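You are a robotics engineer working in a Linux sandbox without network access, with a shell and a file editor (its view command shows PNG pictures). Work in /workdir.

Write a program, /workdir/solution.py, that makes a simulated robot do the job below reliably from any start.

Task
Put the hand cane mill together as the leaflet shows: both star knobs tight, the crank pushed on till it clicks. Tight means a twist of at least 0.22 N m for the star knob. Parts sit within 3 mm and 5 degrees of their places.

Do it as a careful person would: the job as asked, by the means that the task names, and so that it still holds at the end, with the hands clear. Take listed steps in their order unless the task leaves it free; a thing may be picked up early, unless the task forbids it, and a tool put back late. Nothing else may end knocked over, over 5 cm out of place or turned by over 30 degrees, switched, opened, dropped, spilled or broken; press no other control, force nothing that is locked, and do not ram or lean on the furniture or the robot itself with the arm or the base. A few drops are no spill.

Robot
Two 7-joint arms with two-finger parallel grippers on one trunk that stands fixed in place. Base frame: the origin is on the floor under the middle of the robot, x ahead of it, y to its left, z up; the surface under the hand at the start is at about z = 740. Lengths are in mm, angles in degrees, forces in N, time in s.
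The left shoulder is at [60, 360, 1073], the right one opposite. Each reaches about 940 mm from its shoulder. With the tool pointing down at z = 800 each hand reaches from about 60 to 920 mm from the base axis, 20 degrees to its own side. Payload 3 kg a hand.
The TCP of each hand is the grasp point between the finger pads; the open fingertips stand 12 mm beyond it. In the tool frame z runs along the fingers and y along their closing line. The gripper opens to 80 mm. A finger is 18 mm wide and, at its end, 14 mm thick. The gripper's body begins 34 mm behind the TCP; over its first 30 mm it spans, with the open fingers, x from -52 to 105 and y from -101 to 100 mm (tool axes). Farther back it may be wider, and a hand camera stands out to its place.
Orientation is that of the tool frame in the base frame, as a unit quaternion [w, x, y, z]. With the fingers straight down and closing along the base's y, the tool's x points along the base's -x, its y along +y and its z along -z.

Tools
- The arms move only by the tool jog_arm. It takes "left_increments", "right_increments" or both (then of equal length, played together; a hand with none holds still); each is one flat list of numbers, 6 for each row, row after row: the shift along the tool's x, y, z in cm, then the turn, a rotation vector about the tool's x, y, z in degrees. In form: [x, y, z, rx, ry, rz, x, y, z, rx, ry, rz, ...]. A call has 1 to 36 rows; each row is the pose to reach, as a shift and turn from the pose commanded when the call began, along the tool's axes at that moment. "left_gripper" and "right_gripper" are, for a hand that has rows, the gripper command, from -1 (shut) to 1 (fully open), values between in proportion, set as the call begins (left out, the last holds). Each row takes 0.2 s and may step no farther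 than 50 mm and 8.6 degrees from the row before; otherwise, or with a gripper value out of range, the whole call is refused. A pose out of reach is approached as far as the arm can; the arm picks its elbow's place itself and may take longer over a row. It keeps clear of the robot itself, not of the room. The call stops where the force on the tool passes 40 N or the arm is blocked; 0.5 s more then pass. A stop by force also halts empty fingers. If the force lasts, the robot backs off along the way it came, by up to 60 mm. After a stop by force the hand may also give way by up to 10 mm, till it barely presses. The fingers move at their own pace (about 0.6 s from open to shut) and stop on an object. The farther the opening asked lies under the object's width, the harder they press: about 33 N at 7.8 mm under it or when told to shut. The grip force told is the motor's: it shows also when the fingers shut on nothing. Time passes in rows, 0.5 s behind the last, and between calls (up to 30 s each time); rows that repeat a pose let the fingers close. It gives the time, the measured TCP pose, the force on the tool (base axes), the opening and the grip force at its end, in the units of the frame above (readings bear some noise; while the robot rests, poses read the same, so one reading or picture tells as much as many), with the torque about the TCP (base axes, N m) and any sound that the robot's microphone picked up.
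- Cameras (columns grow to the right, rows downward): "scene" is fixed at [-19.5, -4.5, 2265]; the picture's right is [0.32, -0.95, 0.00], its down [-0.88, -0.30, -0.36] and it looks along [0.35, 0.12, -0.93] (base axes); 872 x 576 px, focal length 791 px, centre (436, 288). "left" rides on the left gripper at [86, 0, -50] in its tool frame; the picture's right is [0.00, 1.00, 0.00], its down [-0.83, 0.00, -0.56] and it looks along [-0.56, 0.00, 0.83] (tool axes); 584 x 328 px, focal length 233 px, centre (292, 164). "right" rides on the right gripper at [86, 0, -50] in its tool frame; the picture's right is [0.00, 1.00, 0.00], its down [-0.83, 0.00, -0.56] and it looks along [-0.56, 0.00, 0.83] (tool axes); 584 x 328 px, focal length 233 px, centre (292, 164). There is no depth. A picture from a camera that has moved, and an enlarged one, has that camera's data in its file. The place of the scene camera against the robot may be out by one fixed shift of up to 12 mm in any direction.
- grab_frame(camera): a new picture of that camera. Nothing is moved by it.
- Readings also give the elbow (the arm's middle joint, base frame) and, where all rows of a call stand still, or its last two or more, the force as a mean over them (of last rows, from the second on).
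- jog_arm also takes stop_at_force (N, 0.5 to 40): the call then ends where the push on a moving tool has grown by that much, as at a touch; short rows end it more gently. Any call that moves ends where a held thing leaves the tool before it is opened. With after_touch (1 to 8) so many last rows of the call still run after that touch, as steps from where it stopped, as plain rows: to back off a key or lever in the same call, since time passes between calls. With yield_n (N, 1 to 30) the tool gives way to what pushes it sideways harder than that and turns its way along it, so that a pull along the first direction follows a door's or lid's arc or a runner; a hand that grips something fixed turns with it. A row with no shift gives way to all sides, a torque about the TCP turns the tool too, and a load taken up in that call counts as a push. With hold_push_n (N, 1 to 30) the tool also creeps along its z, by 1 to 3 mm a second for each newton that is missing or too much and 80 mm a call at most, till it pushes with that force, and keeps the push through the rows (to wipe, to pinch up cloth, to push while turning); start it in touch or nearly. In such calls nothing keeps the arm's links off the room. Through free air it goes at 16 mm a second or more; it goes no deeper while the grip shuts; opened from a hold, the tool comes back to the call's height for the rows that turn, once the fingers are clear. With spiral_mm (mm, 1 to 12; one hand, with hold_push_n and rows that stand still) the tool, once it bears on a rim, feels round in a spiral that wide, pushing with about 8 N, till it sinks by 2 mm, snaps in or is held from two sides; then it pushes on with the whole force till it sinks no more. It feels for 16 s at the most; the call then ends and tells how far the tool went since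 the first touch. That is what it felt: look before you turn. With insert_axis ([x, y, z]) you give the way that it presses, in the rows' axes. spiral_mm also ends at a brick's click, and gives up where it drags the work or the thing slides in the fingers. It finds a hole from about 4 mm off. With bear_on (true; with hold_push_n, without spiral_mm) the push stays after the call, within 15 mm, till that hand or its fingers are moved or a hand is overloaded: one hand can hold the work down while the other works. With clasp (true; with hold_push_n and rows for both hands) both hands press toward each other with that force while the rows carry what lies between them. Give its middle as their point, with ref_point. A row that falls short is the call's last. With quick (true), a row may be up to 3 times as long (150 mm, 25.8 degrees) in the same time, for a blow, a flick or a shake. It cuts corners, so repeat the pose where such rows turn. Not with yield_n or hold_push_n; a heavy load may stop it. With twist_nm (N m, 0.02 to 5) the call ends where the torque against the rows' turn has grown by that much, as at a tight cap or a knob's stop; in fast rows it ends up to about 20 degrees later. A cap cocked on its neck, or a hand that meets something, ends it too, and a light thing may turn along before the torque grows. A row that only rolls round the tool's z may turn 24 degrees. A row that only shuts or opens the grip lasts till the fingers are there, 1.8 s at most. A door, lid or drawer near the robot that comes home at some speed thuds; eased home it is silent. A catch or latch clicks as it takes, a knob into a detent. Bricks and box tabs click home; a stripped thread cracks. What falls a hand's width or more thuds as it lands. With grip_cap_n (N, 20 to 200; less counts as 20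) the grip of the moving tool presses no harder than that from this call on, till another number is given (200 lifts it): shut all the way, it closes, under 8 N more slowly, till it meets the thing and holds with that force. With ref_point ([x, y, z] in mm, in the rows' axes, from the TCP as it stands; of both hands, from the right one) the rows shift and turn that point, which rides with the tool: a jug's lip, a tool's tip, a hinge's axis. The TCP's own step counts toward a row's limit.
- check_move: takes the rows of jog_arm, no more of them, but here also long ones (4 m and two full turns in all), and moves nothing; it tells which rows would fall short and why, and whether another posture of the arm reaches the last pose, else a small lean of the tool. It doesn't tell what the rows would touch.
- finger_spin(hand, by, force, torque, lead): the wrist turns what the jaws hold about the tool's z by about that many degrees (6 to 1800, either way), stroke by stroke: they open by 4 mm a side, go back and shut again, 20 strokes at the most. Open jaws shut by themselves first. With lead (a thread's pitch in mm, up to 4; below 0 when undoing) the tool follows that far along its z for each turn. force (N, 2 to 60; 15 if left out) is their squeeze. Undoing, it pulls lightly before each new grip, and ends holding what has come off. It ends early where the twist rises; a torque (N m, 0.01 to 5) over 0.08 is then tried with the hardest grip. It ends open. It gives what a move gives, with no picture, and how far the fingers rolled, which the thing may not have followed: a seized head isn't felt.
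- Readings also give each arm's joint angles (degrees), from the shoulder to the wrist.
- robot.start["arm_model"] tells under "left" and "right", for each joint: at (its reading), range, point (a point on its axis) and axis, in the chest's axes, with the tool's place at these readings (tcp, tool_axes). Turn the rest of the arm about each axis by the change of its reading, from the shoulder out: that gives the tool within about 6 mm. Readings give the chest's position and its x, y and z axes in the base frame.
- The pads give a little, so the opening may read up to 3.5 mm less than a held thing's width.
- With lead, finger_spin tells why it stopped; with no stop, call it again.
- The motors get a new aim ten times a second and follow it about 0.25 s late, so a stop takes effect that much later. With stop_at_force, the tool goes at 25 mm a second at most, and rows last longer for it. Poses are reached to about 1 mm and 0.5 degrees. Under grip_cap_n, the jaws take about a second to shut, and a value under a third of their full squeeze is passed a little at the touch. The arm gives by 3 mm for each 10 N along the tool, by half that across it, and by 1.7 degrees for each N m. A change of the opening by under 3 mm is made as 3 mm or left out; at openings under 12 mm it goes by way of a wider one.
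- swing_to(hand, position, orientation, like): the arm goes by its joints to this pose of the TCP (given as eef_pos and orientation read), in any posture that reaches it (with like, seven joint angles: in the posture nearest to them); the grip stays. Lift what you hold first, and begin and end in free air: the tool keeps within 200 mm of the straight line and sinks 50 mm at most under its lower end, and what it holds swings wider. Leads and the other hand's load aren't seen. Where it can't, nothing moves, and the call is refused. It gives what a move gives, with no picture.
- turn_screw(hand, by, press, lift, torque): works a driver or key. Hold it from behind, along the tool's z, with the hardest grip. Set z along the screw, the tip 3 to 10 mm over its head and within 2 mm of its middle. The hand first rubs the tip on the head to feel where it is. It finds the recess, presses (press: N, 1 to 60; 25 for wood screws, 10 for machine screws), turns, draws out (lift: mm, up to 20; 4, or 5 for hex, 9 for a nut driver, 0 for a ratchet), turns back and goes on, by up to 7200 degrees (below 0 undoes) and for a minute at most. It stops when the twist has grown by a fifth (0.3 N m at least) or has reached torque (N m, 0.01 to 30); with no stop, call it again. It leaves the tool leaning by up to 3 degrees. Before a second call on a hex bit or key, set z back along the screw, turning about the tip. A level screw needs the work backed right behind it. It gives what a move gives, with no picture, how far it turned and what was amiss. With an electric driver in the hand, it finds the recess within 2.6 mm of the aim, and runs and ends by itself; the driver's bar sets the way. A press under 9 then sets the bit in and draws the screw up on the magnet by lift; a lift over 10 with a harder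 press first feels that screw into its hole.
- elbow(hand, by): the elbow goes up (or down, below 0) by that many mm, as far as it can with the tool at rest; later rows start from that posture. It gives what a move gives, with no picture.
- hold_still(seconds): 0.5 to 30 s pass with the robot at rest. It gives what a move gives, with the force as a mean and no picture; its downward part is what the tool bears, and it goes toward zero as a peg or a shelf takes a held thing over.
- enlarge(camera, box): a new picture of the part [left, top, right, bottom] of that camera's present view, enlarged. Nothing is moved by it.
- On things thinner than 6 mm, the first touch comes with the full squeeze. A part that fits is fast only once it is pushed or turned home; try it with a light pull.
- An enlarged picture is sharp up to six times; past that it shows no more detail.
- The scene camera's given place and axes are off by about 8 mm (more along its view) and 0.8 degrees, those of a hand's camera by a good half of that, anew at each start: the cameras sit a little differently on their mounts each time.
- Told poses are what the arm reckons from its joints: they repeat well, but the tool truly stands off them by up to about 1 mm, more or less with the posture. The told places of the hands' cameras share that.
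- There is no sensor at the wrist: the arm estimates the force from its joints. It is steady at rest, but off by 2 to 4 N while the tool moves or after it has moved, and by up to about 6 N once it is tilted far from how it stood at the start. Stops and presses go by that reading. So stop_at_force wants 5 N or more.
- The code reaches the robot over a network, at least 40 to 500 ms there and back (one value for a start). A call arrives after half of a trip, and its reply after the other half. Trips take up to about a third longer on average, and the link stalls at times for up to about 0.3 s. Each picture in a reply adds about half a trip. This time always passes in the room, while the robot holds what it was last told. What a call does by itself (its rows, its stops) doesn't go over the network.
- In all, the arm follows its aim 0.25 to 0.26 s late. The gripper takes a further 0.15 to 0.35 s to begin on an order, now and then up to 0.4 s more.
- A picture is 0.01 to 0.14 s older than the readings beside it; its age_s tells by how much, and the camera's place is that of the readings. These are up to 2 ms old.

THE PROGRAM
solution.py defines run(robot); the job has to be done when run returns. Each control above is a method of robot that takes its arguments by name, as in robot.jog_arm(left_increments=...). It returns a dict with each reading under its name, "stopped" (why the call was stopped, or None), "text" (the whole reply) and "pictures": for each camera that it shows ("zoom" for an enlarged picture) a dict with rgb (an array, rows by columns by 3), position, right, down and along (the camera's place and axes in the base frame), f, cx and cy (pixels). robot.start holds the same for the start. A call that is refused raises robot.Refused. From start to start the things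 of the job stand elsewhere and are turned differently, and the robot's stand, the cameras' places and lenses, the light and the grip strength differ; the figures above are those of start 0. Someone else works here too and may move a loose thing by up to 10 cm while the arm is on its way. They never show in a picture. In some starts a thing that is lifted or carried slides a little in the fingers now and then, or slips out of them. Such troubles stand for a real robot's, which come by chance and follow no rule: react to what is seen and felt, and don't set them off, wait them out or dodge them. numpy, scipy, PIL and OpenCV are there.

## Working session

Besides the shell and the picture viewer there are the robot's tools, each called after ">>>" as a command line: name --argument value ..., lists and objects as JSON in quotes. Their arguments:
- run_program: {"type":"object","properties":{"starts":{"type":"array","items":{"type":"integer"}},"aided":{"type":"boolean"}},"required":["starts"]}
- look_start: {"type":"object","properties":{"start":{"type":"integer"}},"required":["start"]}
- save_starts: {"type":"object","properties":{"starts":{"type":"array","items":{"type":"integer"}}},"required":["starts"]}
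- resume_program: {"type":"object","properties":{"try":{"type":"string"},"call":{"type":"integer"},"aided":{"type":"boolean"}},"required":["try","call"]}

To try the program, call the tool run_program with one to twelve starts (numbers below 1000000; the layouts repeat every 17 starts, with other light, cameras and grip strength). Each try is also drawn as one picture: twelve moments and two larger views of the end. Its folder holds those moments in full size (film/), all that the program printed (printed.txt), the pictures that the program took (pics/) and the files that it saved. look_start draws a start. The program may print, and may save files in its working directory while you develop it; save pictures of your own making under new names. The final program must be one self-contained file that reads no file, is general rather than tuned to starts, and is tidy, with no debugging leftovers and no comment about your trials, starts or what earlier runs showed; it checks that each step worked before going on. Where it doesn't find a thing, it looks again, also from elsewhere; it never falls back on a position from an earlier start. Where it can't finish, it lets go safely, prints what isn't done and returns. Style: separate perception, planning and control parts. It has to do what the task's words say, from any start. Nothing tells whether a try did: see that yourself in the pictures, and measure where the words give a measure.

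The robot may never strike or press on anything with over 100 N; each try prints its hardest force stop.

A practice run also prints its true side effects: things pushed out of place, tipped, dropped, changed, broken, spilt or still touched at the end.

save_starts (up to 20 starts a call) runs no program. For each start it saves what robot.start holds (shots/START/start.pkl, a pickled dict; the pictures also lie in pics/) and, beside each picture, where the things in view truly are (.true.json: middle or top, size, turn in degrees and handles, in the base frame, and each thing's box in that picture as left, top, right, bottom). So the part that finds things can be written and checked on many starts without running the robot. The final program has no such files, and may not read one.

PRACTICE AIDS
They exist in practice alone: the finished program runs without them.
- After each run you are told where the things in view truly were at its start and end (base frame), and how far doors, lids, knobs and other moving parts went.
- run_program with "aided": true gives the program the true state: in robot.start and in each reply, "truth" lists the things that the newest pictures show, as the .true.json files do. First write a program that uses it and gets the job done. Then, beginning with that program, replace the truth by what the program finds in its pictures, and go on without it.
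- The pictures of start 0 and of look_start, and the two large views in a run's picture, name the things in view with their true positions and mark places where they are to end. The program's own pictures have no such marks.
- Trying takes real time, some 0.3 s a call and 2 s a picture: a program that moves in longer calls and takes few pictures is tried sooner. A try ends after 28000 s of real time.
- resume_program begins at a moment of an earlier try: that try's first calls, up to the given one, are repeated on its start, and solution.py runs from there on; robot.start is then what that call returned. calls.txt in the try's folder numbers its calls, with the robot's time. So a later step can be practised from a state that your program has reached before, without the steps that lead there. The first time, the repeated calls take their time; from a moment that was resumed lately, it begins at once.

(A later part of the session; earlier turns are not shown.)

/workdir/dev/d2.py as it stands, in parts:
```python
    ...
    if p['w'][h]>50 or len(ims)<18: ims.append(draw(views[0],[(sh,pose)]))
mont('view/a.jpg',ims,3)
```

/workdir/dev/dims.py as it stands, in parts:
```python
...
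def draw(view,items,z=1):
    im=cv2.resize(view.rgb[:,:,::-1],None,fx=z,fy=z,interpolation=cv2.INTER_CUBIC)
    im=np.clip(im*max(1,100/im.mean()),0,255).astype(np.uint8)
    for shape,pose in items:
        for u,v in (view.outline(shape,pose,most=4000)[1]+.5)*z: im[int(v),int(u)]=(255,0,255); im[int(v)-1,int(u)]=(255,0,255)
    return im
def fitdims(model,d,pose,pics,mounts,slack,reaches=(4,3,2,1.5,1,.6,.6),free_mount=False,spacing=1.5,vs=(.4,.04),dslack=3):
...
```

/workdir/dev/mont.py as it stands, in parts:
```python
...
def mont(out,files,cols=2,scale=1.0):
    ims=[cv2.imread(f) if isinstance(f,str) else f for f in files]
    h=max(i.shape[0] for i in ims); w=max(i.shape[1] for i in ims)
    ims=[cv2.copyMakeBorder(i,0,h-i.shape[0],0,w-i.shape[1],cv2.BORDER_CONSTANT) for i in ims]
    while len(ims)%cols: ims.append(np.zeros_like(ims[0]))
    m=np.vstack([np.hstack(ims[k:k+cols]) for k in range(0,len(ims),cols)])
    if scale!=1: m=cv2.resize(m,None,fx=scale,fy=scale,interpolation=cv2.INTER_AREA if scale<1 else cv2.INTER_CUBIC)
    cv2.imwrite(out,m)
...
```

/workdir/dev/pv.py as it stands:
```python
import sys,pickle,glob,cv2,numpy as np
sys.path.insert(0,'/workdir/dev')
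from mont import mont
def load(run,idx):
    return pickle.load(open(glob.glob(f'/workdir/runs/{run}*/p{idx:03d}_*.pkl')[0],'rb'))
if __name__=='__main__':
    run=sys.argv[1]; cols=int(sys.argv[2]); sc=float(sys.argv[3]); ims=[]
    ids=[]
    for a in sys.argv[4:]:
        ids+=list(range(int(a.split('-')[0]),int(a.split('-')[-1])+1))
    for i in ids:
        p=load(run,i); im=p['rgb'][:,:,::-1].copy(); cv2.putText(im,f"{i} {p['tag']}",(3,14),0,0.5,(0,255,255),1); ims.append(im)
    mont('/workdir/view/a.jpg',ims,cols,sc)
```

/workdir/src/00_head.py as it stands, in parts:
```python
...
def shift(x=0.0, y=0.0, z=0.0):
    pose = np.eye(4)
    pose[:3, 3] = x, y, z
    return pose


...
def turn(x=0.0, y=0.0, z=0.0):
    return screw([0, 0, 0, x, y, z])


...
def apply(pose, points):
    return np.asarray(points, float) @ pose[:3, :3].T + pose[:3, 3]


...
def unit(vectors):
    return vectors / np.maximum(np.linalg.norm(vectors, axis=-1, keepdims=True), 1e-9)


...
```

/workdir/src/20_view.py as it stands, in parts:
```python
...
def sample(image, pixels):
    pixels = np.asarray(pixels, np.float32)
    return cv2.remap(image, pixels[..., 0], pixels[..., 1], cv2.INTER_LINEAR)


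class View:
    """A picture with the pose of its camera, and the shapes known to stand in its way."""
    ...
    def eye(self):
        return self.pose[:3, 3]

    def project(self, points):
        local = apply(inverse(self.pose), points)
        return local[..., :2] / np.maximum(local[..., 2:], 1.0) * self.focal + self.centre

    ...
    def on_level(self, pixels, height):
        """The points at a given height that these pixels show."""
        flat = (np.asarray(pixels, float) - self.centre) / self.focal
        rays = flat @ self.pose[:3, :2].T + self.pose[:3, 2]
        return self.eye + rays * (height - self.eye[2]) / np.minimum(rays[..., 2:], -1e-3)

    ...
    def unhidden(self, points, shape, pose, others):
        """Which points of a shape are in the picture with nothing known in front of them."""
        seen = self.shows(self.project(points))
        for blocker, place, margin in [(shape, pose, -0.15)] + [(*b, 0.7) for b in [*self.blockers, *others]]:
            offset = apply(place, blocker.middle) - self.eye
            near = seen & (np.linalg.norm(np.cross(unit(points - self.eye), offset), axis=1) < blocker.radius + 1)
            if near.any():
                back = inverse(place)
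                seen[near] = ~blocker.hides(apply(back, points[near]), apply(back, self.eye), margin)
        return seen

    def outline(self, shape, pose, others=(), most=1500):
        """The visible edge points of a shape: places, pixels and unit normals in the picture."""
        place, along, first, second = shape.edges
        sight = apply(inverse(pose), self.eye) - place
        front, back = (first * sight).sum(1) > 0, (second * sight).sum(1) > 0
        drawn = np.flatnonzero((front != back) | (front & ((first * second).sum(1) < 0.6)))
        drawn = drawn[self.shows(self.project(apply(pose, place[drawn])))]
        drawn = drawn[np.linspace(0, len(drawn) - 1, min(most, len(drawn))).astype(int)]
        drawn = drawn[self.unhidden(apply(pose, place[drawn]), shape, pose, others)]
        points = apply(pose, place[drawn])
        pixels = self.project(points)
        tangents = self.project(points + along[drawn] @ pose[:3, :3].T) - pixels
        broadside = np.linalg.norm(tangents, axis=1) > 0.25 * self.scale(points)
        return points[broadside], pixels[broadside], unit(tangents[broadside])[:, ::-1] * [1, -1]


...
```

>>> run_program --starts '[0,1,2,3,4,5,6,7,8,9,10,11]' --aided true

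```text
start 0: the program ran to its end; ended at 9 s after 19 calls; force stops 0; side effects: none; picture: runs/007_start0/film.png
truly, at the start (base frame, mm): juice pan middle [355.0, 92.0, 752.0], turned -100.0 degrees; pulp sieve middle [699.0, 691.0, 750.0], turned 119.0 degrees; low bearing block middle [416.0, 286.0, 749.0], turned -148.0 degrees; tall bearing block middle [520.0, 62.0, 764.0], turned -121.0 degrees; pinned bearing block middle [437.0, -145.0, 755.0], turned -140.0 degrees; rubber buffer middle [770.0, -267.0, 748.0], turned 6.0 degrees; low bearing block middle [690.0, -298.0, 749.0], turned 11.0 degrees; tall bearing block middle [511.0, -70.0, 764.0], turned -82.0 degrees; pinned bearing block middle [672.0, 2.0, 755.0], turned -128.0 degrees; rubber buffer middle [711.0, -63.0, 748.0], turned -178.0 degrees; short roller middle [658.0, 440.0, 776.0], turned 11.0 degrees; long roller middle [743.0, 443.0, 776.0], turned 11.0 degrees; bridge plate middle [709.0, 127.0, 759.0], turned -102.0 degrees; gear cover middle [389.0, 418.0, 811.0], turned 13.0 degrees; star knob middle [542.0, -226.0, 754.0], turned 87.0 degrees; star knob middle [594.0, 35.0, 754.0], turned -92.0 degrees
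truly, at the end (base frame, mm): juice pan middle [355.0, 92.0, 752.0], turned -100.0 degrees; pulp sieve middle [699.0, 691.0, 750.0], turned 119.0 degrees; low bearing block middle [416.0, 286.0, 749.0], turned -148.0 degrees; tall bearing block middle [520.0, 62.0, 764.0], turned -121.0 degrees; pinned bearing block middle [437.0, -145.0, 755.0], turned -140.0 degrees; rubber buffer middle [770.0, -267.0, 748.0], turned 6.0 degrees; low bearing block middle [690.0, -298.0, 749.0], turned 11.0 degrees; tall bearing block middle [511.0, -70.0, 764.0], turned -82.0 degrees; pinned bearing block middle [672.0, 2.0, 755.0], turned -128.0 degrees; rubber buffer middle [711.0, -63.0, 748.0], turned -178.0 degrees; short roller middle [658.0, 440.0, 776.0], turned 11.0 degrees; long roller middle [743.0, 443.0, 776.0], turned 11.0 degrees; bridge plate middle [709.0, 127.0, 759.0], turned -102.0 degrees; gear cover middle [389.0, 418.0, 811.0], turned 13.0 degrees; star knob middle [542.0, -226.0, 754.0], turned 87.0 degrees; star knob middle [594.0, 35.0, 754.0], turned -92.0 degrees
[-68.2, -42.4, -12.1, 147.4, -8.4, 74.6, -15.0] [-68.0, -42.5, -12.3, 147.4, -8.5, 74.7, -14.9]

start 1: the program ran to its end; ended at 16 s after 19 calls; force stops 0; side effects: none; picture: runs/007_start1/film.png
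truly, at the start (base frame, mm): juice pan middle [342.0, 282.0, 752.0], turned 118.0 degrees; pulp sieve middle [375.0, 444.0, 750.0], turned 60.0 degrees; low bearing block middle [634.0, -34.0, 749.0], turned -81.0 degrees; tall bearing block middle [492.0, -130.0, 764.0], turned 108.0 degrees; pinned bearing block middle [411.0, 114.0, 755.0], turned -169.0 degrees; rubber buffer middle [546.0, -139.0, 748.0], turned 92.0 degrees; low bearing block middle [507.0, -20.0, 749.0], turned -120.0 degrees; tall bearing block middle [608.0, -118.0, 764.0], turned -156.0 degrees; pinned bearing block middle [506.0, -353.0, 755.0], turned 80.0 degrees; rubber buffer middle [821.0, -197.0, 748.0], turned -139.0 degrees; short roller middle [532.0, 327.0, 776.0], turned -4.0 degrees; long roller middle [615.0, 309.0, 776.0], turned -4.0 degrees; bridge plate middle [688.0, 80.0, 759.0], turned -88.0 degrees; gear cover middle [722.0, 431.0, 811.0], turned -164.0 degrees; star knob middle [427.0, -407.0, 754.0], turned -103.0 degrees; star knob middle [700.0, -171.0, 754.0], turned -49.0 degrees
truly, at the end (base frame, mm): juice pan middle [342.0, 282.0, 752.0], turned 118.0 degrees; pulp sieve middle [375.0, 444.0, 750.0], turned 60.0 degrees; low bearing block middle [634.0, -34.0, 749.0], turned -81.0 degrees; tall bearing block middle [492.0, -130.0, 764.0], turned 108.0 degrees; pinned bearing block middle [411.0, 114.0, 755.0], turned -169.0 degrees; rubber buffer middle [546.0, -139.0, 748.0], turned 92.0 degrees; low bearing block middle [507.0, -20.0, 749.0], turned -120.0 degrees; tall bearing block middle [608.0, -118.0, 764.0], turned -156.0 degrees; pinned bearing block middle [506.0, -353.0, 755.0], turned 80.0 degrees; rubber buffer middle [821.0, -197.0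, 748.0], turned -139.0 degrees; short roller middle [532.0, 327.0, 776.0], turned -4.0 degrees; long roller middle [615.0, 309.0, 776.0], turned -4.0 degrees; bridge plate middle [688.0, 80.0, 759.0], turned -88.0 degrees; gear cover middle [722.0, 431.0, 811.0], turned -164.0 degrees; star knob middle [427.0, -407.0, 754.0], turned -103.0 degrees; star knob middle [700.0, -171.0, 754.0], turned -49.0 degrees
[-68.0, -42.4, -12.3, 147.3, -8.6, 74.7, -14.8] [-70.6, -42.2, -10.1, 147.5, -7.1, 74.3, -16.3]

start 2: the program ran to its end; ended at 8 s after 19 calls; force stops 0; side effects: none; picture: runs/007_start2/film.png
truly, at the start (base frame, mm): juice pan middle [450.0, 291.0, 752.0], turned -43.0 degrees; pulp sieve middle [651.0, 596.0, 750.0], turned -52.0 degrees; low bearing block middle [603.0, -355.0, 749.0], turned 15.0 degrees; tall bearing block middle [651.0, -267.0, 764.0], turned 83.0 degrees; pinned bearing block middle [822.0, -10.0, 755.0], turned -27.0 degrees; rubber buffer middle [659.0, -17.0, 748.0], turned -142.0 degrees; low bearing block middle [650.0, 30.0, 749.0], turned -103.0 degrees; tall bearing block middle [898.0, -185.0, 764.0], turned 166.0 degrees; pinned bearing block middle [498.0, -24.0, 755.0], turned -165.0 degrees; rubber buffer middle [730.0, -140.0, 748.0], turned 179.0 degrees; short roller middle [726.0, 360.0, 776.0], turned 4.0 degrees; long roller middle [811.0, 353.0, 776.0], turned 4.0 degrees; bridge plate middle [796.0, 119.0, 759.0], turned -70.0 degrees; gear cover middle [861.0, 562.0, 811.0], turned -56.0 degrees; star knob middle [690.0, -78.0, 754.0], turned -124.0 degrees; star knob middle [385.0, -149.0, 754.0], turned 118.0 degrees
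truly, at the end (base frame, mm): juice pan middle [450.0, 291.0, 752.0], turned -43.0 degrees; pulp sieve middle [651.0, 596.0, 750.0], turned -52.0 degrees; low bearing block middle [603.0, -355.0, 749.0], turned 15.0 degrees; tall bearing block middle [651.0, -267.0, 764.0], turned 83.0 degrees; pinned bearing block middle [822.0, -10.0, 755.0], turned -27.0 degrees; rubber buffer middle [659.0, -17.0, 748.0], turned -142.0 degrees; low bearing block middle [650.0, 30.0, 749.0], turned -103.0 degrees; tall bearing block middle [898.0, -185.0, 764.0], turned 166.0 degrees; pinned bearing block middle [498.0, -24.0, 755.0], turned -165.0 degrees; rubber buffer middle [730.0, -140.0, 748.0], turned 179.0 degrees; short roller middle [726.0, 360.0, 776.0], turned 4.0 degrees; long roller middle [811.0, 353.0, 776.0], turned 4.0 degrees; bridge plate middle [796.0, 119.0, 759.0], turned -70.0 degrees; gear cover middle [861.0, 562.0, 811.0], turned -56.0 degrees; star knob middle [690.0, -78.0, 754.0], turned -124.0 degrees; star knob middle [385.0, -149.0, 754.0], turned 118.0 degrees
[-68.2, -42.6, -12.0, 147.5, -8.7, 74.5, -14.6] [-68.1, -42.5, -12.4, 147.4, -8.4, 74.6, -15.2]

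start 3: the program ran to its end; ended at 8 s after 19 calls; force stops 0; side effects: none; picture: runs/007_start3/film.png
truly, at the start (base frame, mm): juice pan middle [408.0, 289.0, 752.0], turned 3.0 degrees; pulp sieve middle [606.0, 702.0, 750.0], turned -82.0 degrees; low bearing block middle [453.0, -258.0, 749.0], turned 125.0 degrees; tall bearing block middle [732.0, -252.0, 764.0], turned 23.0 degrees; pinned bearing block middle [561.0, 38.0, 755.0], turned -115.0 degrees; rubber buffer middle [581.0, -163.0, 748.0], turned 174.0 degrees; low bearing block middle [351.0, 24.0, 749.0], turned -108.0 degrees; tall bearing block middle [520.0, -68.0, 764.0], turned -108.0 degrees; pinned bearing block middle [458.0, 160.0, 755.0], turned 131.0 degrees; rubber buffer middle [802.0, 2.0, 748.0], turned -73.0 degrees; short roller middle [611.0, 478.0, 776.0], turned -28.0 degrees; long roller middle [679.0, 428.0, 776.0], turned -28.0 degrees; bridge plate middle [703.0, 83.0, 759.0], turned -75.0 degrees; gear cover middle [833.0, 609.0, 811.0], turned 28.0 degrees; star knob middle [622.0, 98.0, 754.0], turned -5.0 degrees; star knob middle [424.0, -144.0, 754.0], turned 83.0 degrees
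truly, at the end (base frame, mm): juice pan middle [408.0, 289.0, 752.0], turned 3.0 degrees; pulp sieve middle [606.0, 702.0, 750.0], turned -82.0 degrees; low bearing block middle [453.0, -258.0, 749.0], turned 125.0 degrees; tall bearing block middle [732.0, -252.0, 764.0], turned 23.0 degrees; pinned bearing block middle [561.0, 38.0, 755.0], turned -115.0 degrees; rubber buffer middle [581.0, -163.0, 748.0], turned 174.0 degrees; low bearing block middle [351.0, 24.0, 749.0], turned -108.0 degrees; tall bearing block middle [520.0, -68.0, 764.0], turned -108.0 degrees; pinned bearing block middle [458.0, 160.0, 755.0], turned 131.0 degrees; rubber buffer middle [802.0, 2.0, 748.0], turned -73.0 degrees; short roller middle [611.0, 478.0, 776.0], turned -28.0 degrees; long roller middle [679.0, 428.0, 776.0], turned -28.0 degrees; bridge plate middle [703.0, 83.0, 759.0], turned -75.0 degrees; gear cover middle [833.0, 609.0, 811.0], turned 28.0 degrees; star knob middle [622.0, 98.0, 754.0], turned -5.0 degrees; star knob middle [424.0, -144.0, 754.0], turned 83.0 degrees
[-68.0, -42.4, -12.2, 147.3, -8.6, 74.7, -14.7] [-68.1, -42.4, -12.2, 147.4, -8.5, 74.6, -15.1]

start 4: the program ran to its end; ended at 9 s after 19 calls; force stops 0; side effects: none; picture: runs/007_start4/film.png
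truly, at the start (base frame, mm): juice pan middle [398.0, 294.0, 752.0], turned -125.0 degrees; pulp sieve middle [399.0, 507.0, 750.0], turned -83.0 degrees; low bearing block middle [710.0, 1.0, 749.0], turned 170.0 degrees; tall bearing block middle [592.0, -77.0, 764.0], turned -3.0 degrees; pinned bearing block middle [300.0, 170.0, 755.0], turned 109.0 degrees; rubber buffer middle [505.0, 43.0, 748.0], turned -41.0 degrees; low bearing block middle [429.0, 181.0, 749.0], turned -27.0 degrees; tall bearing block middle [577.0, 44.0, 764.0], turned 86.0 degrees; pinned bearing block middle [597.0, -10.0, 755.0], turned 147.0 degrees; rubber buffer middle [789.0, -161.0, 748.0], turned 115.0 degrees; short roller middle [654.0, 399.0, 776.0], turned -1.0 degrees; long roller middle [737.0, 384.0, 776.0], turned -1.0 degrees; bridge plate middle [682.0, 184.0, 759.0], turned -76.0 degrees; gear cover middle [684.0, 585.0, 811.0], turned -40.0 degrees; star knob middle [488.0, -35.0, 754.0], turned 118.0 degrees; star knob middle [480.0, -192.0, 754.0], turned -105.0 degrees
truly, at the end (base frame, mm): juice pan middle [398.0, 294.0, 752.0], turned -125.0 degrees; pulp sieve middle [399.0, 507.0, 750.0], turned -83.0 degrees; low bearing block middle [710.0, 1.0, 749.0], turned 170.0 degrees; tall bearing block middle [592.0, -77.0, 764.0], turned -3.0 degrees; pinned bearing block middle [300.0, 170.0, 755.0], turned 109.0 degrees; rubber buffer middle [505.0, 43.0, 748.0], turned -41.0 degrees; low bearing block middle [429.0, 181.0, 749.0], turned -27.0 degrees; tall bearing block middle [577.0, 44.0, 764.0], turned 86.0 degrees; pinned bearing block middle [597.0, -10.0, 755.0], turned 147.0 degrees; rubber buffer middle [789.0, -161.0, 748.0], turned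 115.0 degrees; short roller middle [654.0, 399.0, 776.0], turned -1.0 degrees; long roller middle [737.0, 384.0, 776.0], turned -1.0 degrees; bridge plate middle [682.0, 184.0, 759.0], turned -76.0 degrees; gear cover middle [684.0, 585.0, 811.0], turned -40.0 degrees; star knob middle [488.0, -35.0, 754.0], turned 118.0 degrees; star knob middle [480.0, -192.0, 754.0], turned -105.0 degrees
[-68.1, -42.3, -12.2, 147.2, -8.4, 74.7, -14.8] [-68.1, -42.3, -12.2, 147.3, -8.5, 74.8, -14.9]

start 5: the program ran to its end; ended at 11 s after 19 calls; force stops 0; side effects: none; picture: runs/007_start5/film.png
truly, at the start (base frame, mm): juice pan middle [407.0, 314.0, 752.0], turned 125.0 degrees; pulp sieve middle [537.0, 515.0, 750.0], turned 32.0 degrees; low bearing block middle [528.0, -3.0, 749.0], turned -8.0 degrees; tall bearing block middle [675.0, -38.0, 764.0], turned 178.0 degrees; pinned bearing block middle [710.0, 65.0, 755.0], turned 165.0 degrees; rubber buffer middle [631.0, 29.0, 748.0], turned 146.0 degrees; low bearing block middle [604.0, -65.0, 749.0], turned 88.0 degrees; tall bearing block middle [867.0, -307.0, 764.0], turned 164.0 degrees; pinned bearing block middle [452.0, 177.0, 755.0], turned 9.0 degrees; rubber buffer middle [456.0, -191.0, 748.0], turned -116.0 degrees; short roller middle [694.0, 396.0, 776.0], turned 21.0 degrees; long roller middle [777.0, 413.0, 776.0], turned 21.0 degrees; bridge plate middle [794.0, 143.0, 759.0], turned -73.0 degrees; gear cover middle [721.0, 572.0, 811.0], turned -115.0 degrees; star knob middle [844.0, -8.0, 754.0], turned 26.0 degrees; star knob middle [480.0, -253.0, 754.0], turned -118.0 degrees
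truly, at the end (base frame, mm): juice pan middle [407.0, 314.0, 752.0], turned 125.0 degrees; pulp sieve middle [537.0, 515.0, 750.0], turned 32.0 degrees; low bearing block middle [528.0, -3.0, 749.0], turned -8.0 degrees; tall bearing block middle [675.0, -38.0, 764.0], turned 178.0 degrees; pinned bearing block middle [710.0, 65.0, 755.0], turned 165.0 degrees; rubber buffer middle [631.0, 29.0, 748.0], turned 146.0 degrees; low bearing block middle [604.0, -65.0, 749.0], turned 88.0 degrees; tall bearing block middle [867.0, -307.0, 764.0], turned 164.0 degrees; pinned bearing block middle [452.0, 177.0, 755.0], turned 9.0 degrees; rubber buffer middle [456.0, -191.0, 748.0], turned -116.0 degrees; short roller middle [694.0, 396.0, 776.0], turned 21.0 degrees; long roller middle [777.0, 413.0, 776.0], turned 21.0 degrees; bridge plate middle [794.0, 143.0, 759.0], turned -73.0 degrees; gear cover middle [721.0, 572.0, 811.0], turned -115.0 degrees; star knob middle [844.0, -8.0, 754.0], turned 26.0 degrees; star knob middle [480.0, -253.0, 754.0], turned -118.0 degrees
[-68.0, -42.5, -12.3, 147.4, -8.5, 74.7, -15.0] [-68.0, -42.6, -12.3, 147.4, -8.5, 74.6, -15.0]

start 6: the program ran to its end; ended at 9 s after 19 calls; force stops 0; side effects: none; picture: runs/007_start6/film.png
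truly, at the start (base frame, mm): juice pan middle [428.0, 331.0, 752.0], turned -37.0 degrees; pulp sieve middle [447.0, 506.0, 750.0], turned 90.0 degrees; low bearing block middle [827.0, -97.0, 749.0], turned 106.0 degrees; tall bearing block middle [427.0, -37.0, 764.0], turned -62.0 degrees; pinned bearing block middle [768.0, 117.0, 755.0], turned -87.0 degrees; rubber buffer middle [556.0, -152.0, 748.0], turned -41.0 degrees; low bearing block middle [570.0, -97.0, 749.0], turned 168.0 degrees; tall bearing block middle [630.0, -334.0, 764.0], turned -154.0 degrees; pinned bearing block middle [437.0, -228.0, 755.0], turned 79.0 degrees; rubber buffer middle [565.0, -383.0, 748.0], turned -62.0 degrees; short roller middle [661.0, 290.0, 776.0], turned -9.0 degrees; long roller middle [741.0, 263.0, 776.0], turned -9.0 degrees; bridge plate middle [758.0, 4.0, 759.0], turned -85.0 degrees; gear cover middle [717.0, 554.0, 811.0], turned 118.0 degrees; star knob middle [692.0, -75.0, 754.0], turned -152.0 degrees; star knob middle [674.0, -186.0, 754.0], turned 6.0 degrees
truly, at the end (base frame, mm): juice pan middle [428.0, 331.0, 752.0], turned -37.0 degrees; pulp sieve middle [447.0, 506.0, 750.0], turned 90.0 degrees; low bearing block middle [827.0, -97.0, 749.0], turned 106.0 degrees; tall bearing block middle [427.0, -37.0, 764.0], turned -62.0 degrees; pinned bearing block middle [768.0, 117.0, 755.0], turned -87.0 degrees; rubber buffer middle [556.0, -152.0, 748.0], turned -41.0 degrees; low bearing block middle [570.0, -97.0, 749.0], turned 168.0 degrees; tall bearing block middle [630.0, -334.0, 764.0], turned -154.0 degrees; pinned bearing block middle [437.0, -228.0, 755.0], turned 79.0 degrees; rubber buffer middle [565.0, -383.0, 748.0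], turned -62.0 degrees; short roller middle [661.0, 290.0, 776.0], turned -9.0 degrees; long roller middle [741.0, 263.0, 776.0], turned -9.0 degrees; bridge plate middle [758.0, 4.0, 759.0], turned -85.0 degrees; gear cover middle [717.0, 554.0, 811.0], turned 118.0 degrees; star knob middle [692.0, -75.0, 754.0], turned -152.0 degrees; star knob middle [674.0, -186.0, 754.0], turned 6.0 degrees
[-68.4, -42.5, -12.0, 147.5, -8.3, 74.4, -15.3] [-70.8, -42.2, -10.0, 147.5, -7.1, 74.3, -16.2]

start 7: the program ran to its end; ended at 8 s after 19 calls; force stops 0; side effects: none; picture: runs/007_start7/film.png
truly, at the start (base frame, mm): juice pan middle [439.0, 226.0, 752.0], turned 17.0 degrees; pulp sieve middle [685.0, 520.0, 750.0], turned -71.0 degrees; low bearing block middle [505.0, -106.0, 749.0], turned 118.0 degrees; tall bearing block middle [634.0, -236.0, 764.0], turned 61.0 degrees; pinned bearing block middle [535.0, -452.0, 755.0], turned -138.0 degrees; rubber buffer middle [803.0, -204.0, 748.0], turned 17.0 degrees; low bearing block middle [773.0, -128.0, 749.0], turned -68.0 degrees; tall bearing block middle [625.0, -120.0, 764.0], turned -142.0 degrees; pinned bearing block middle [800.0, 49.0, 755.0], turned 168.0 degrees; rubber buffer middle [498.0, -183.0, 748.0], turned -122.0 degrees; short roller middle [639.0, 290.0, 776.0], turned 6.0 degrees; long roller middle [724.0, 285.0, 776.0], turned 6.0 degrees; bridge plate middle [739.0, -3.0, 759.0], turned -88.0 degrees; gear cover middle [697.0, 119.0, 811.0], turned -14.0 degrees; star knob middle [664.0, -53.0, 754.0], turned -121.0 degrees; star knob middle [487.0, -307.0, 754.0], turned 146.0 degrees
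truly, at the end (base frame, mm): juice pan middle [439.0, 226.0, 752.0], turned 17.0 degrees; pulp sieve middle [685.0, 520.0, 750.0], turned -71.0 degrees; low bearing block middle [505.0, -106.0, 749.0], turned 118.0 degrees; tall bearing block middle [634.0, -236.0, 764.0], turned 61.0 degrees; pinned bearing block middle [535.0, -452.0, 755.0], turned -138.0 degrees; rubber buffer middle [803.0, -204.0, 748.0], turned 17.0 degrees; low bearing block middle [773.0, -128.0, 749.0], turned -68.0 degrees; tall bearing block middle [625.0, -120.0, 764.0], turned -142.0 degrees; pinned bearing block middle [800.0, 49.0, 755.0], turned 168.0 degrees; rubber buffer middle [498.0, -183.0, 748.0], turned -122.0 degrees; short roller middle [639.0, 290.0, 776.0], turned 6.0 degrees; long roller middle [724.0, 285.0, 776.0], turned 6.0 degrees; bridge plate middle [739.0, -3.0, 759.0], turned -88.0 degrees; gear cover middle [697.0, 119.0, 811.0], turned -14.0 degrees; star knob middle [664.0, -53.0, 754.0], turned -121.0 degrees; star knob middle [487.0, -307.0, 754.0], turned 146.0 degrees
[-68.0, -42.6, -12.1, 147.5, -8.7, 74.5, -14.9] [-68.0, -42.6, -12.2, 147.5, -8.7, 74.5, -14.9]

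start 8: the program ran to its end; ended at 11 s after 19 calls; force stops 0; side effects: none; picture: runs/007_start8/film.png
truly, at the start (base frame, mm): juice pan middle [526.0, 415.0, 752.0], turned 153.0 degrees; pulp sieve middle [606.0, 627.0, 750.0], turned -25.0 degrees; low bearing block middle [618.0, -42.0, 749.0], turned -173.0 degrees; tall bearing block middle [752.0, 224.0, 764.0], turned 156.0 degrees; pinned bearing block middle [503.0, 51.0, 755.0], turned -136.0 degrees; rubber buffer middle [596.0, -122.0, 748.0], turned -9.0 degrees; low bearing block middle [648.0, 38.0, 749.0], turned 19.0 degrees; tall bearing block middle [391.0, -95.0, 764.0], turned 46.0 degrees; pinned bearing block middle [435.0, 277.0, 755.0], turned -105.0 degrees; rubber buffer middle [342.0, 7.0, 748.0], turned -42.0 degrees; short roller middle [651.0, 454.0, 776.0], turned 6.0 degrees; long roller middle [736.0, 450.0, 776.0], turned 6.0 degrees; bridge plate middle [759.0, 112.0, 759.0], turned -101.0 degrees; gear cover middle [791.0, 638.0, 811.0], turned 158.0 degrees; star knob middle [564.0, 88.0, 754.0], turned 168.0 degrees; star knob middle [703.0, -61.0, 754.0], turned 99.0 degrees
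truly, at the end (base frame, mm): juice pan middle [526.0, 415.0, 752.0], turned 153.0 degrees; pulp sieve middle [606.0, 627.0, 750.0], turned -25.0 degrees; low bearing block middle [618.0, -42.0, 749.0], turned -173.0 degrees; tall bearing block middle [752.0, 224.0, 764.0], turned 156.0 degrees; pinned bearing block middle [503.0, 51.0, 755.0], turned -136.0 degrees; rubber buffer middle [596.0, -122.0, 748.0], turned -9.0 degrees; low bearing block middle [648.0, 38.0, 749.0], turned 19.0 degrees; tall bearing block middle [391.0, -95.0, 764.0], turned 46.0 degrees; pinned bearing block middle [435.0, 277.0, 755.0], turned -105.0 degrees; rubber buffer middle [342.0, 7.0, 748.0], turned -42.0 degrees; short roller middle [651.0, 454.0, 776.0], turned 6.0 degrees; long roller middle [736.0, 450.0, 776.0], turned 6.0 degrees; bridge plate middle [759.0, 112.0, 759.0], turned -101.0 degrees; gear cover middle [791.0, 638.0, 811.0], turned 158.0 degrees; star knob middle [564.0, 88.0, 754.0], turned 168.0 degrees; star knob middle [703.0, -61.0, 754.0], turned 99.0 degrees
[-68.0, -42.5, -12.2, 147.5, -8.7, 74.5, -14.5] [-68.0, -42.7, -12.4, 147.5, -8.5, 74.5, -14.9]

start 9: the program ran to its end; ended at 10 s after 19 calls; force stops 0; side effects: none; picture: runs/007_start9/film.png
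truly, at the start (base frame, mm): juice pan middle [546.0, 269.0, 752.0], turned -69.0 degrees; pulp sieve middle [474.0, 387.0, 750.0], turned -85.0 degrees; low bearing block middle [485.0, 59.0, 749.0], turned 5.0 degrees; tall bearing block middle [506.0, -277.0, 764.0], turned -45.0 degrees; pinned bearing block middle [671.0, -440.0, 755.0], turned 43.0 degrees; rubber buffer middle [493.0, 2.0, 748.0], turned 26.0 degrees; low bearing block middle [490.0, -92.0, 749.0], turned 122.0 degrees; tall bearing block middle [739.0, -182.0, 764.0], turned -143.0 degrees; pinned bearing block middle [891.0, -159.0, 755.0], turned -176.0 degrees; rubber buffer middle [628.0, -374.0, 748.0], turned 65.0 degrees; short roller middle [701.0, 362.0, 776.0], turned -12.0 degrees; long roller middle [781.0, 331.0, 776.0], turned -12.0 degrees; bridge plate middle [770.0, 140.0, 759.0], turned -102.0 degrees; gear cover middle [457.0, 508.0, 811.0], turned -103.0 degrees; star knob middle [729.0, 0.0, 754.0], turned 120.0 degrees; star knob middle [666.0, -112.0, 754.0], turned 4.0 degrees
truly, at the end (base frame, mm): juice pan middle [546.0, 269.0, 752.0], turned -69.0 degrees; pulp sieve middle [474.0, 387.0, 750.0], turned -85.0 degrees; low bearing block middle [485.0, 59.0, 749.0], turned 5.0 degrees; tall bearing block middle [506.0, -277.0, 764.0], turned -45.0 degrees; pinned bearing block middle [671.0, -440.0, 755.0], turned 43.0 degrees; rubber buffer middle [493.0, 2.0, 748.0], turned 26.0 degrees; low bearing block middle [490.0, -92.0, 749.0], turned 122.0 degrees; tall bearing block middle [739.0, -182.0, 764.0], turned -143.0 degrees; pinned bearing block middle [891.0, -159.0, 755.0], turned -176.0 degrees; rubber buffer middle [628.0, -374.0, 748.0], turned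 65.0 degrees; short roller middle [701.0, 362.0, 776.0], turned -12.0 degrees; long roller middle [781.0, 331.0, 776.0], turned -12.0 degrees; bridge plate middle [770.0, 140.0, 759.0], turned -102.0 degrees; gear cover middle [457.0, 508.0, 811.0], turned -103.0 degrees; star knob middle [729.0, 0.0, 754.0], turned 120.0 degrees; star knob middle [666.0, -112.0, 754.0], turned 4.0 degrees
[-67.9, -42.5, -12.4, 147.4, -8.5, 74.5, -14.9] [-70.3, -42.2, -10.5, 147.4, -7.1, 74.5, -16.0]

start 10: the program ran to its end; ended at 16 s after 19 calls; force stops 0; side effects: none; picture: runs/007_start10/film.png
truly, at the start (base frame, mm): juice pan middle [366.0, 216.0, 752.0], turned 161.0 degrees; pulp sieve middle [414.0, 492.0, 750.0], turned -74.0 degrees; low bearing block middle [635.0, 89.0, 749.0], turned -89.0 degrees; tall bearing block middle [685.0, 304.0, 764.0], turned 10.0 degrees; pinned bearing block middle [641.0, -314.0, 755.0], turned -174.0 degrees; rubber buffer middle [406.0, -70.0, 748.0], turned -53.0 degrees; low bearing block middle [622.0, -127.0, 749.0], turned -179.0 degrees; tall bearing block middle [527.0, -215.0, 764.0], turned 175.0 degrees; pinned bearing block middle [646.0, 25.0, 755.0], turned 89.0 degrees; rubber buffer middle [725.0, 1.0, 748.0], turned -100.0 degrees; short roller middle [605.0, 440.0, 776.0], turned 31.0 degrees; long roller middle [684.0, 472.0, 776.0], turned 31.0 degrees; bridge plate middle [741.0, 135.0, 759.0], turned -87.0 degrees; gear cover middle [724.0, 636.0, 811.0], turned 97.0 degrees; star knob middle [808.0, -169.0, 754.0], turned -124.0 degrees; star knob middle [450.0, -328.0, 754.0], turned 137.0 degrees
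truly, at the end (base frame, mm): juice pan middle [366.0, 216.0, 752.0], turned 161.0 degrees; pulp sieve middle [414.0, 492.0, 750.0], turned -74.0 degrees; low bearing block middle [635.0, 89.0, 749.0], turned -89.0 degrees; tall bearing block middle [685.0, 304.0, 764.0], turned 10.0 degrees; pinned bearing block middle [641.0, -314.0, 755.0], turned -174.0 degrees; rubber buffer middle [406.0, -70.0, 748.0], turned -53.0 degrees; low bearing block middle [622.0, -127.0, 749.0], turned -179.0 degrees; tall bearing block middle [527.0, -215.0, 764.0], turned 175.0 degrees; pinned bearing block middle [646.0, 25.0, 755.0], turned 89.0 degrees; rubber buffer middle [725.0, 1.0, 748.0], turned -100.0 degrees; short roller middle [605.0, 440.0, 776.0], turned 31.0 degrees; long roller middle [684.0, 472.0, 776.0], turned 31.0 degrees; bridge plate middle [741.0, 135.0, 759.0], turned -87.0 degrees; gear cover middle [724.0, 636.0, 811.0], turned 97.0 degrees; star knob middle [808.0, -169.0, 754.0], turned -124.0 degrees; star knob middle [450.0, -328.0, 754.0], turned 137.0 degrees
[-68.2, -42.5, -12.1, 147.5, -8.6, 74.5, -14.9] [-68.1, -42.5, -12.2, 147.4, -8.5, 74.7, -14.9]

start 11: the program ran to its end; ended at 10 s after 19 calls; force stops 0; side effects: none; picture: runs/007_start11/film.png
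truly, at the start (base frame, mm): juice pan middle [398.0, 272.0, 752.0], turned -67.0 degrees; pulp sieve middle [524.0, 490.0, 750.0], turned 11.0 degrees; low bearing block middle [656.0, -175.0, 749.0], turned 47.0 degrees; tall bearing block middle [543.0, -222.0, 764.0], turned 18.0 degrees; pinned bearing block middle [360.0, -144.0, 755.0], turned 116.0 degrees; rubber buffer middle [805.0, -303.0, 748.0], turned -51.0 degrees; low bearing block middle [443.0, -180.0, 749.0], turned 35.0 degrees; tall bearing block middle [551.0, -134.0, 764.0], turned 140.0 degrees; pinned bearing block middle [639.0, -277.0, 755.0], turned -28.0 degrees; rubber buffer middle [395.0, -295.0, 748.0], turned -148.0 degrees; short roller middle [652.0, 422.0, 776.0], turned -6.0 degrees; long roller middle [734.0, 400.0, 776.0], turned -6.0 degrees; bridge plate middle [709.0, 27.0, 759.0], turned -56.0 degrees; gear cover middle [635.0, 685.0, 811.0], turned 179.0 degrees; star knob middle [604.0, 9.0, 754.0], turned -177.0 degrees; star knob middle [528.0, -322.0, 754.0], turned 68.0 degrees
truly, at the end (base frame, mm): juice pan middle [398.0, 272.0, 752.0], turned -67.0 degrees; pulp sieve middle [524.0, 490.0, 750.0], turned 11.0 degrees; low bearing block middle [656.0, -175.0, 749.0], turned 47.0 degrees; tall bearing block middle [543.0, -222.0, 764.0], turned 18.0 degrees; pinned bearing block middle [360.0, -144.0, 755.0], turned 116.0 degrees; rubber buffer middle [805.0, -303.0, 748.0], turned -51.0 degrees; low bearing block middle [443.0, -180.0, 749.0], turned 35.0 degrees; tall bearing block middle [551.0, -134.0, 764.0], turned 140.0 degrees; pinned bearing block middle [639.0, -277.0, 755.0], turned -28.0 degrees; rubber buffer middle [395.0, -295.0, 748.0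], turned -148.0 degrees; short roller middle [652.0, 422.0, 776.0], turned -6.0 degrees; long roller middle [734.0, 400.0, 776.0], turned -6.0 degrees; bridge plate middle [709.0, 27.0, 759.0], turned -56.0 degrees; gear cover middle [635.0, 685.0, 811.0], turned 179.0 degrees; star knob middle [604.0, 9.0, 754.0], turned -177.0 degrees; star knob middle [528.0, -322.0, 754.0], turned 68.0 degrees
[-68.1, -42.7, -12.2, 147.5, -8.5, 74.5, -14.7] [-68.0, -42.6, -12.3, 147.5, -8.6, 74.6, -14.8]
```

```bash
cd /workdir; ls runs
```

```text
002_start1
003_start1
004_start1
005_start0
006_start0
007_start0
007_start1
007_start10
007_start11
007_start2
007_start3
007_start4
007_start5
007_start6
007_start7
007_start8
007_start9
```

```bash
cd /workdir
cat > dev/m3.py <<'E'
from dims import *
ims=[]
for i in range(12):
    v=View(load(f'007_start{i}/../007_start{i}'[:0]+f'007_start{i}/.',0) if 0 else pickle.load(open(f'runs/007_start{i}/p000_all.pkl','rb')),np.eye(4))
    X,Y=np.meshgrid(np.arange(1250,200,-2.8),np.arange(1000,-620,-2.8),indexing='ij')
    im=sample(v.rgb,v.project(np.stack([X,Y,X*0+740],-1)))[:,:,::-1].copy()
    for x in range(400,1201,200):
        for y in range(-400,1000,200): cv2.circle(im,(int((1000-y)/2.8),int((1250-x)/2.8)),1+(y==0),(255,0,255),-1)
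    cv2.putText(im,str(i),(3,14),0,.5,(0,255,255)); ims.append(im)
mont('view/a.jpg',ims,3)
E
python3 dev/m3.py
```

```text
(no output)
```

View /workdir/view/a.jpg

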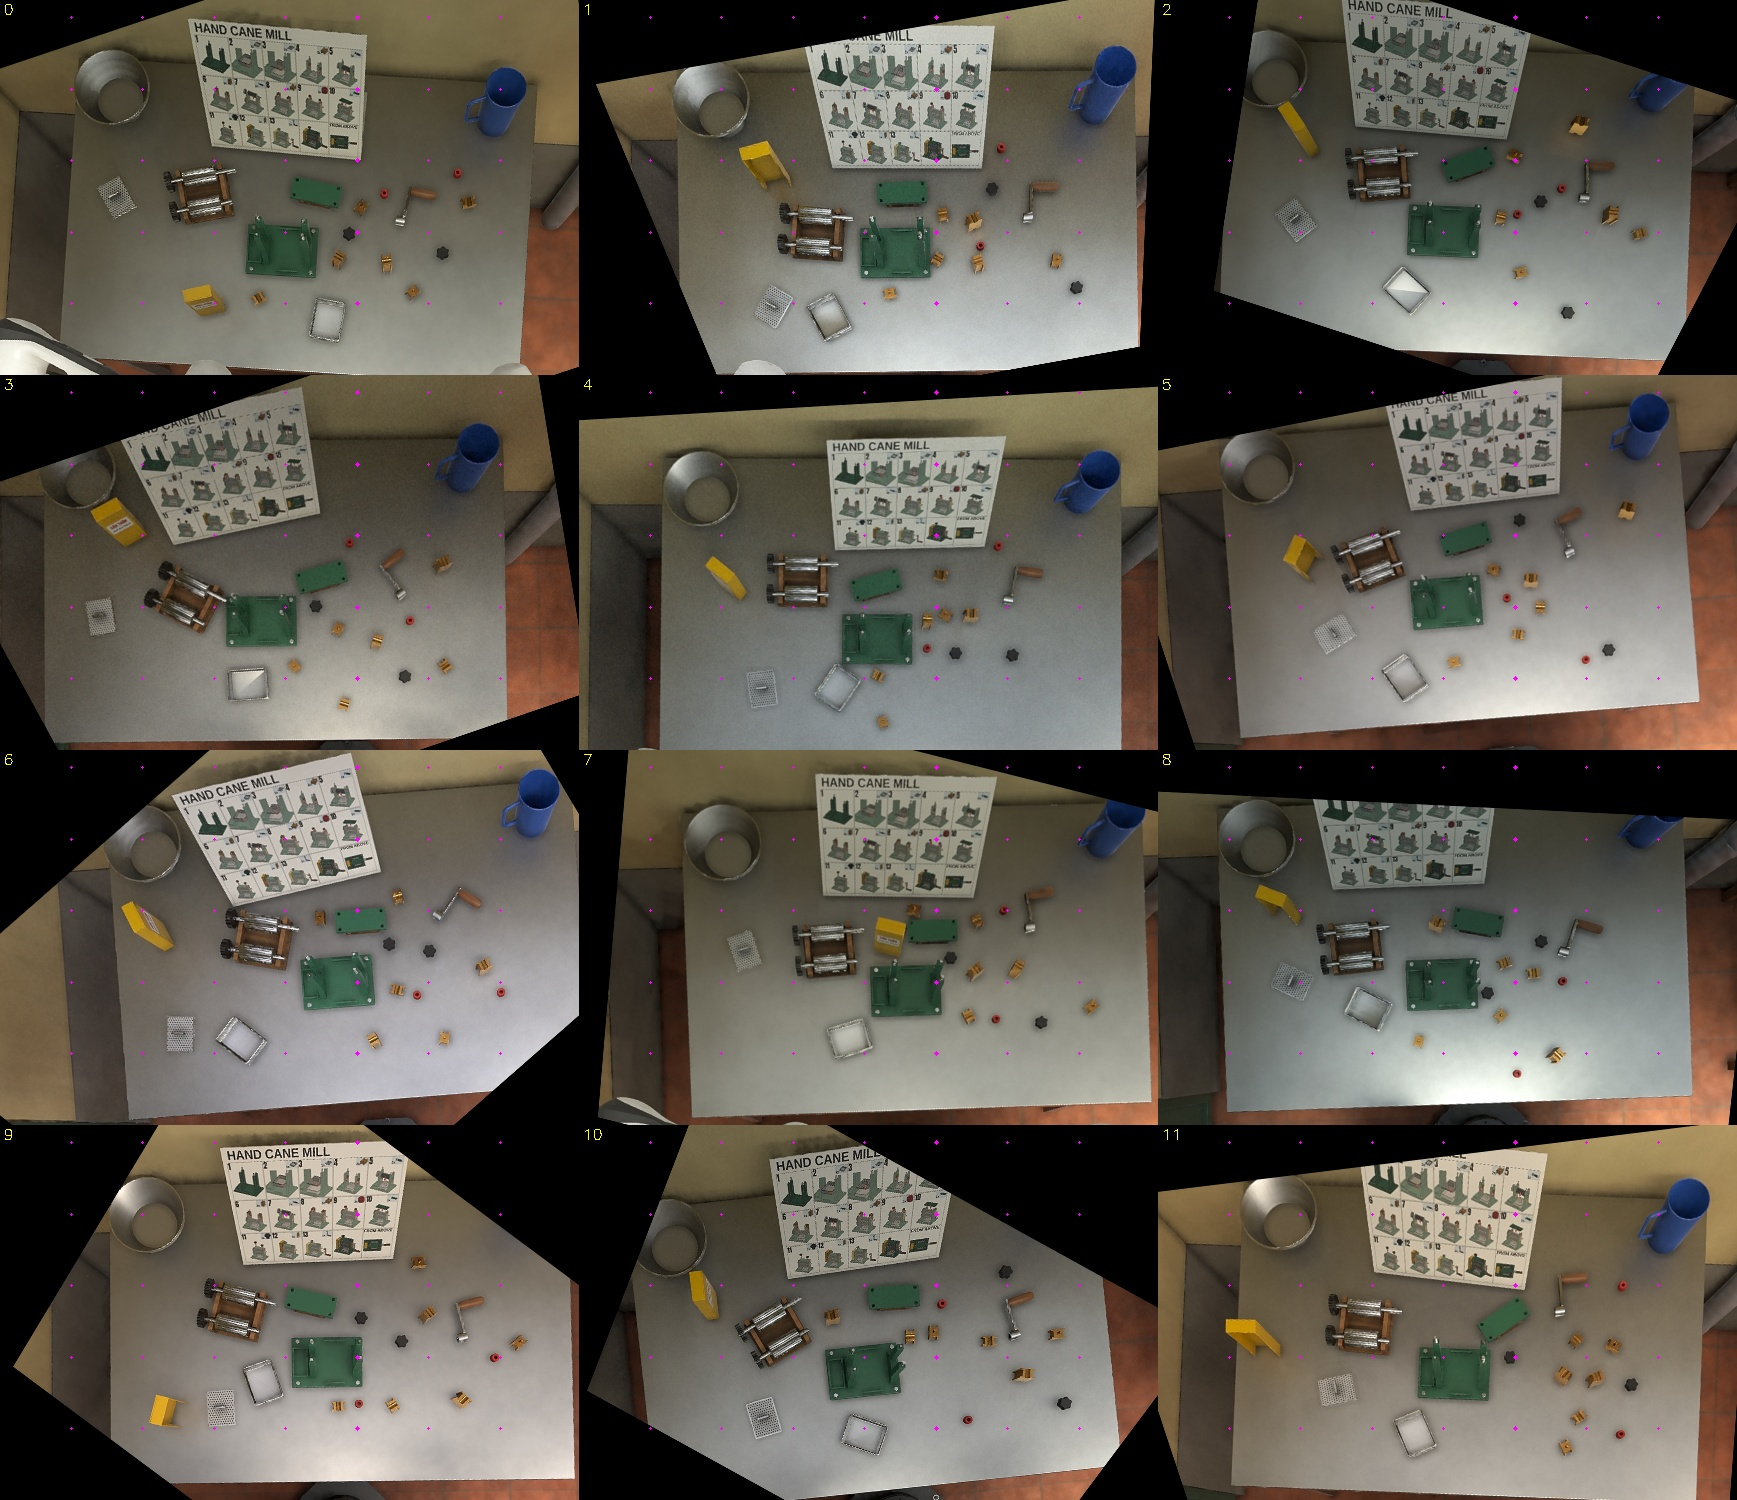

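```bash
cd /workdir && python3 - <<'E'
import re
s=open('src/20_view.py').read()
s=s.replace("[(shape, pose, -0.15)]","[(shape, pose, 0.01)]")
s=s.replace("""        drawn = drawn[self.unhidden(apply(pose, place[drawn]), shape, pose, others)]
""","""        lifted = place[drawn] + 0.2 * unit(first[drawn] + second[drawn])
        drawn = drawn[self.unhidden(apply(pose, lifted), shape, pose, others)]
""")
open('src/20_view.py','w').write(s)
E
cat > dev/d3.py <<'E'
from dims import *
M=pickle.load(open('dev/mounts1.pkl','rb'))
L=lambda r,*ids:[load(r,i) for i in ids]
ims=[]
def go(name,model,d,pose,pics,show,slack=[3,3,.3,.01,.01,3],sp=1,r=(4,3,2,1.5,1,1,.6,.6),ds=1,z=1):
    print(name)
    sh,pose,views,d=fitdims(model,d,pose,pics,M,slack,r,spacing=sp,dslack=ds)
    for i in show: ims.append(draw(views[i],[(sh,pose)],z))
def tri(obs):
    A=[];b=[]
    for (r,i),uv in obs.items():
        p=load(r,i); v=View(p,M[p['cam']]); d=unit(np.r_[(np.array(uv)-v.centre)/v.focal,1]@v.pose[:3,:3].T); Q=np.eye(3)-np.outer(d,d); A.append(Q); b.append(Q@v.eye)
    return np.linalg.lstsq(np.vstack(A),np.concatenate(b))[0]
v=View(load('003',10),M['right']); a,b=v.on_level([[121,211],[429,212]],740); print(a,b)
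v=View(load('004',1),M['right']); r=[unit(np.r_[(np.array(uv)-v.centre)/v.focal,1]@v.pose[:3,:3].T) for uv in([181,60],[536,86])]
for z in(980,1000,1020): print([ (v.eye+d*(z-v.eye[2])/d[2]).round() for d in r])
def rack(d):
    return [box(d.x,d.y,(0,d.z))]+[box(d.cx,(s*d.y0,s*d.y1),(d.z,d.h)) for s in(-1,1)]
go('rack',rack,dict(x=68,y=64,z=4,cx=62,y0=47,y1=59,h=40),shift(573.8,314.6,739.6)@turn(z=-3.8),L('004',18,19,20)+L('003',5,6,8,2),[0,1,3],sp=2,r=(8,6,4,3,3,2,2,1,1,.6),ds=3)
go('stand',lambda d:[box(d.x,d.y,(0,d.z))]+[box((s*d.x0,s*d.x1),d.cy,(d.z,14)) for s in(-1,1)]+[box(69,29,(14,24))],dict(x=46,y=24,z=4,x0=33,x1=42,cy=22),shift(687.9,80.6,739.5)@turn(z=-87.6),L('004',10,11,13)+L('003',2,10),[2],sp=1,r=(6,4,3,3,2,2,1,1,.6),ds=3)
for i,c in((22,(140,50,440,300)),(23,(160,30,460,280))):
    ims.append(cv2.resize(load('004',i)['rgb'][c[1]:c[1]+109,c[0]:c[0]+194,::-1],None,fx=3,fy=3,interpolation=cv2.INTER_CUBIC))
mont('view/a.jpg',ims,3)
E
time python3 dev/d3.py
```

```text
[ 783.15054556 -149.92698589  740.        ] [774.65869713 282.41968745 740.        ]
[array([986., 311., 980.]), array([ 988., -166.,  980.])]
[array([ 930.,  285., 1000.]), array([ 932., -147., 1000.])]
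[array([ 873.,  260., 1020.]), array([ 875., -128., 1020.])]
rack
{'x': 67.86, 'y': 69.68, 'z': 0.12, 'cx': 68.04, 'y0': 52.41, 'y1': 64.1, 'h': 37.15}
pose [574.67 315.24 739.89   0.     0.    -3.66] scores [0.57 0.52 0.39 0.61 0.64 0.68 0.55] own [0.51 0.47 0.19 0.03 0.03 0.02]
stand
{'x': 45.7, 'y': 29.49, 'z': 0.12, 'x0': 29.85, 'x1': 40.49, 'cy': 26.53}
pose [687.57  80.79 739.18   0.     0.   -87.63] scores [0.74 0.8  0.62 0.73 0.58] own [0.29 0.23 0.33 0.02 0.02 0.01]
real	0m1.353s
user	0m2.455s
sys	0m0.044s
```

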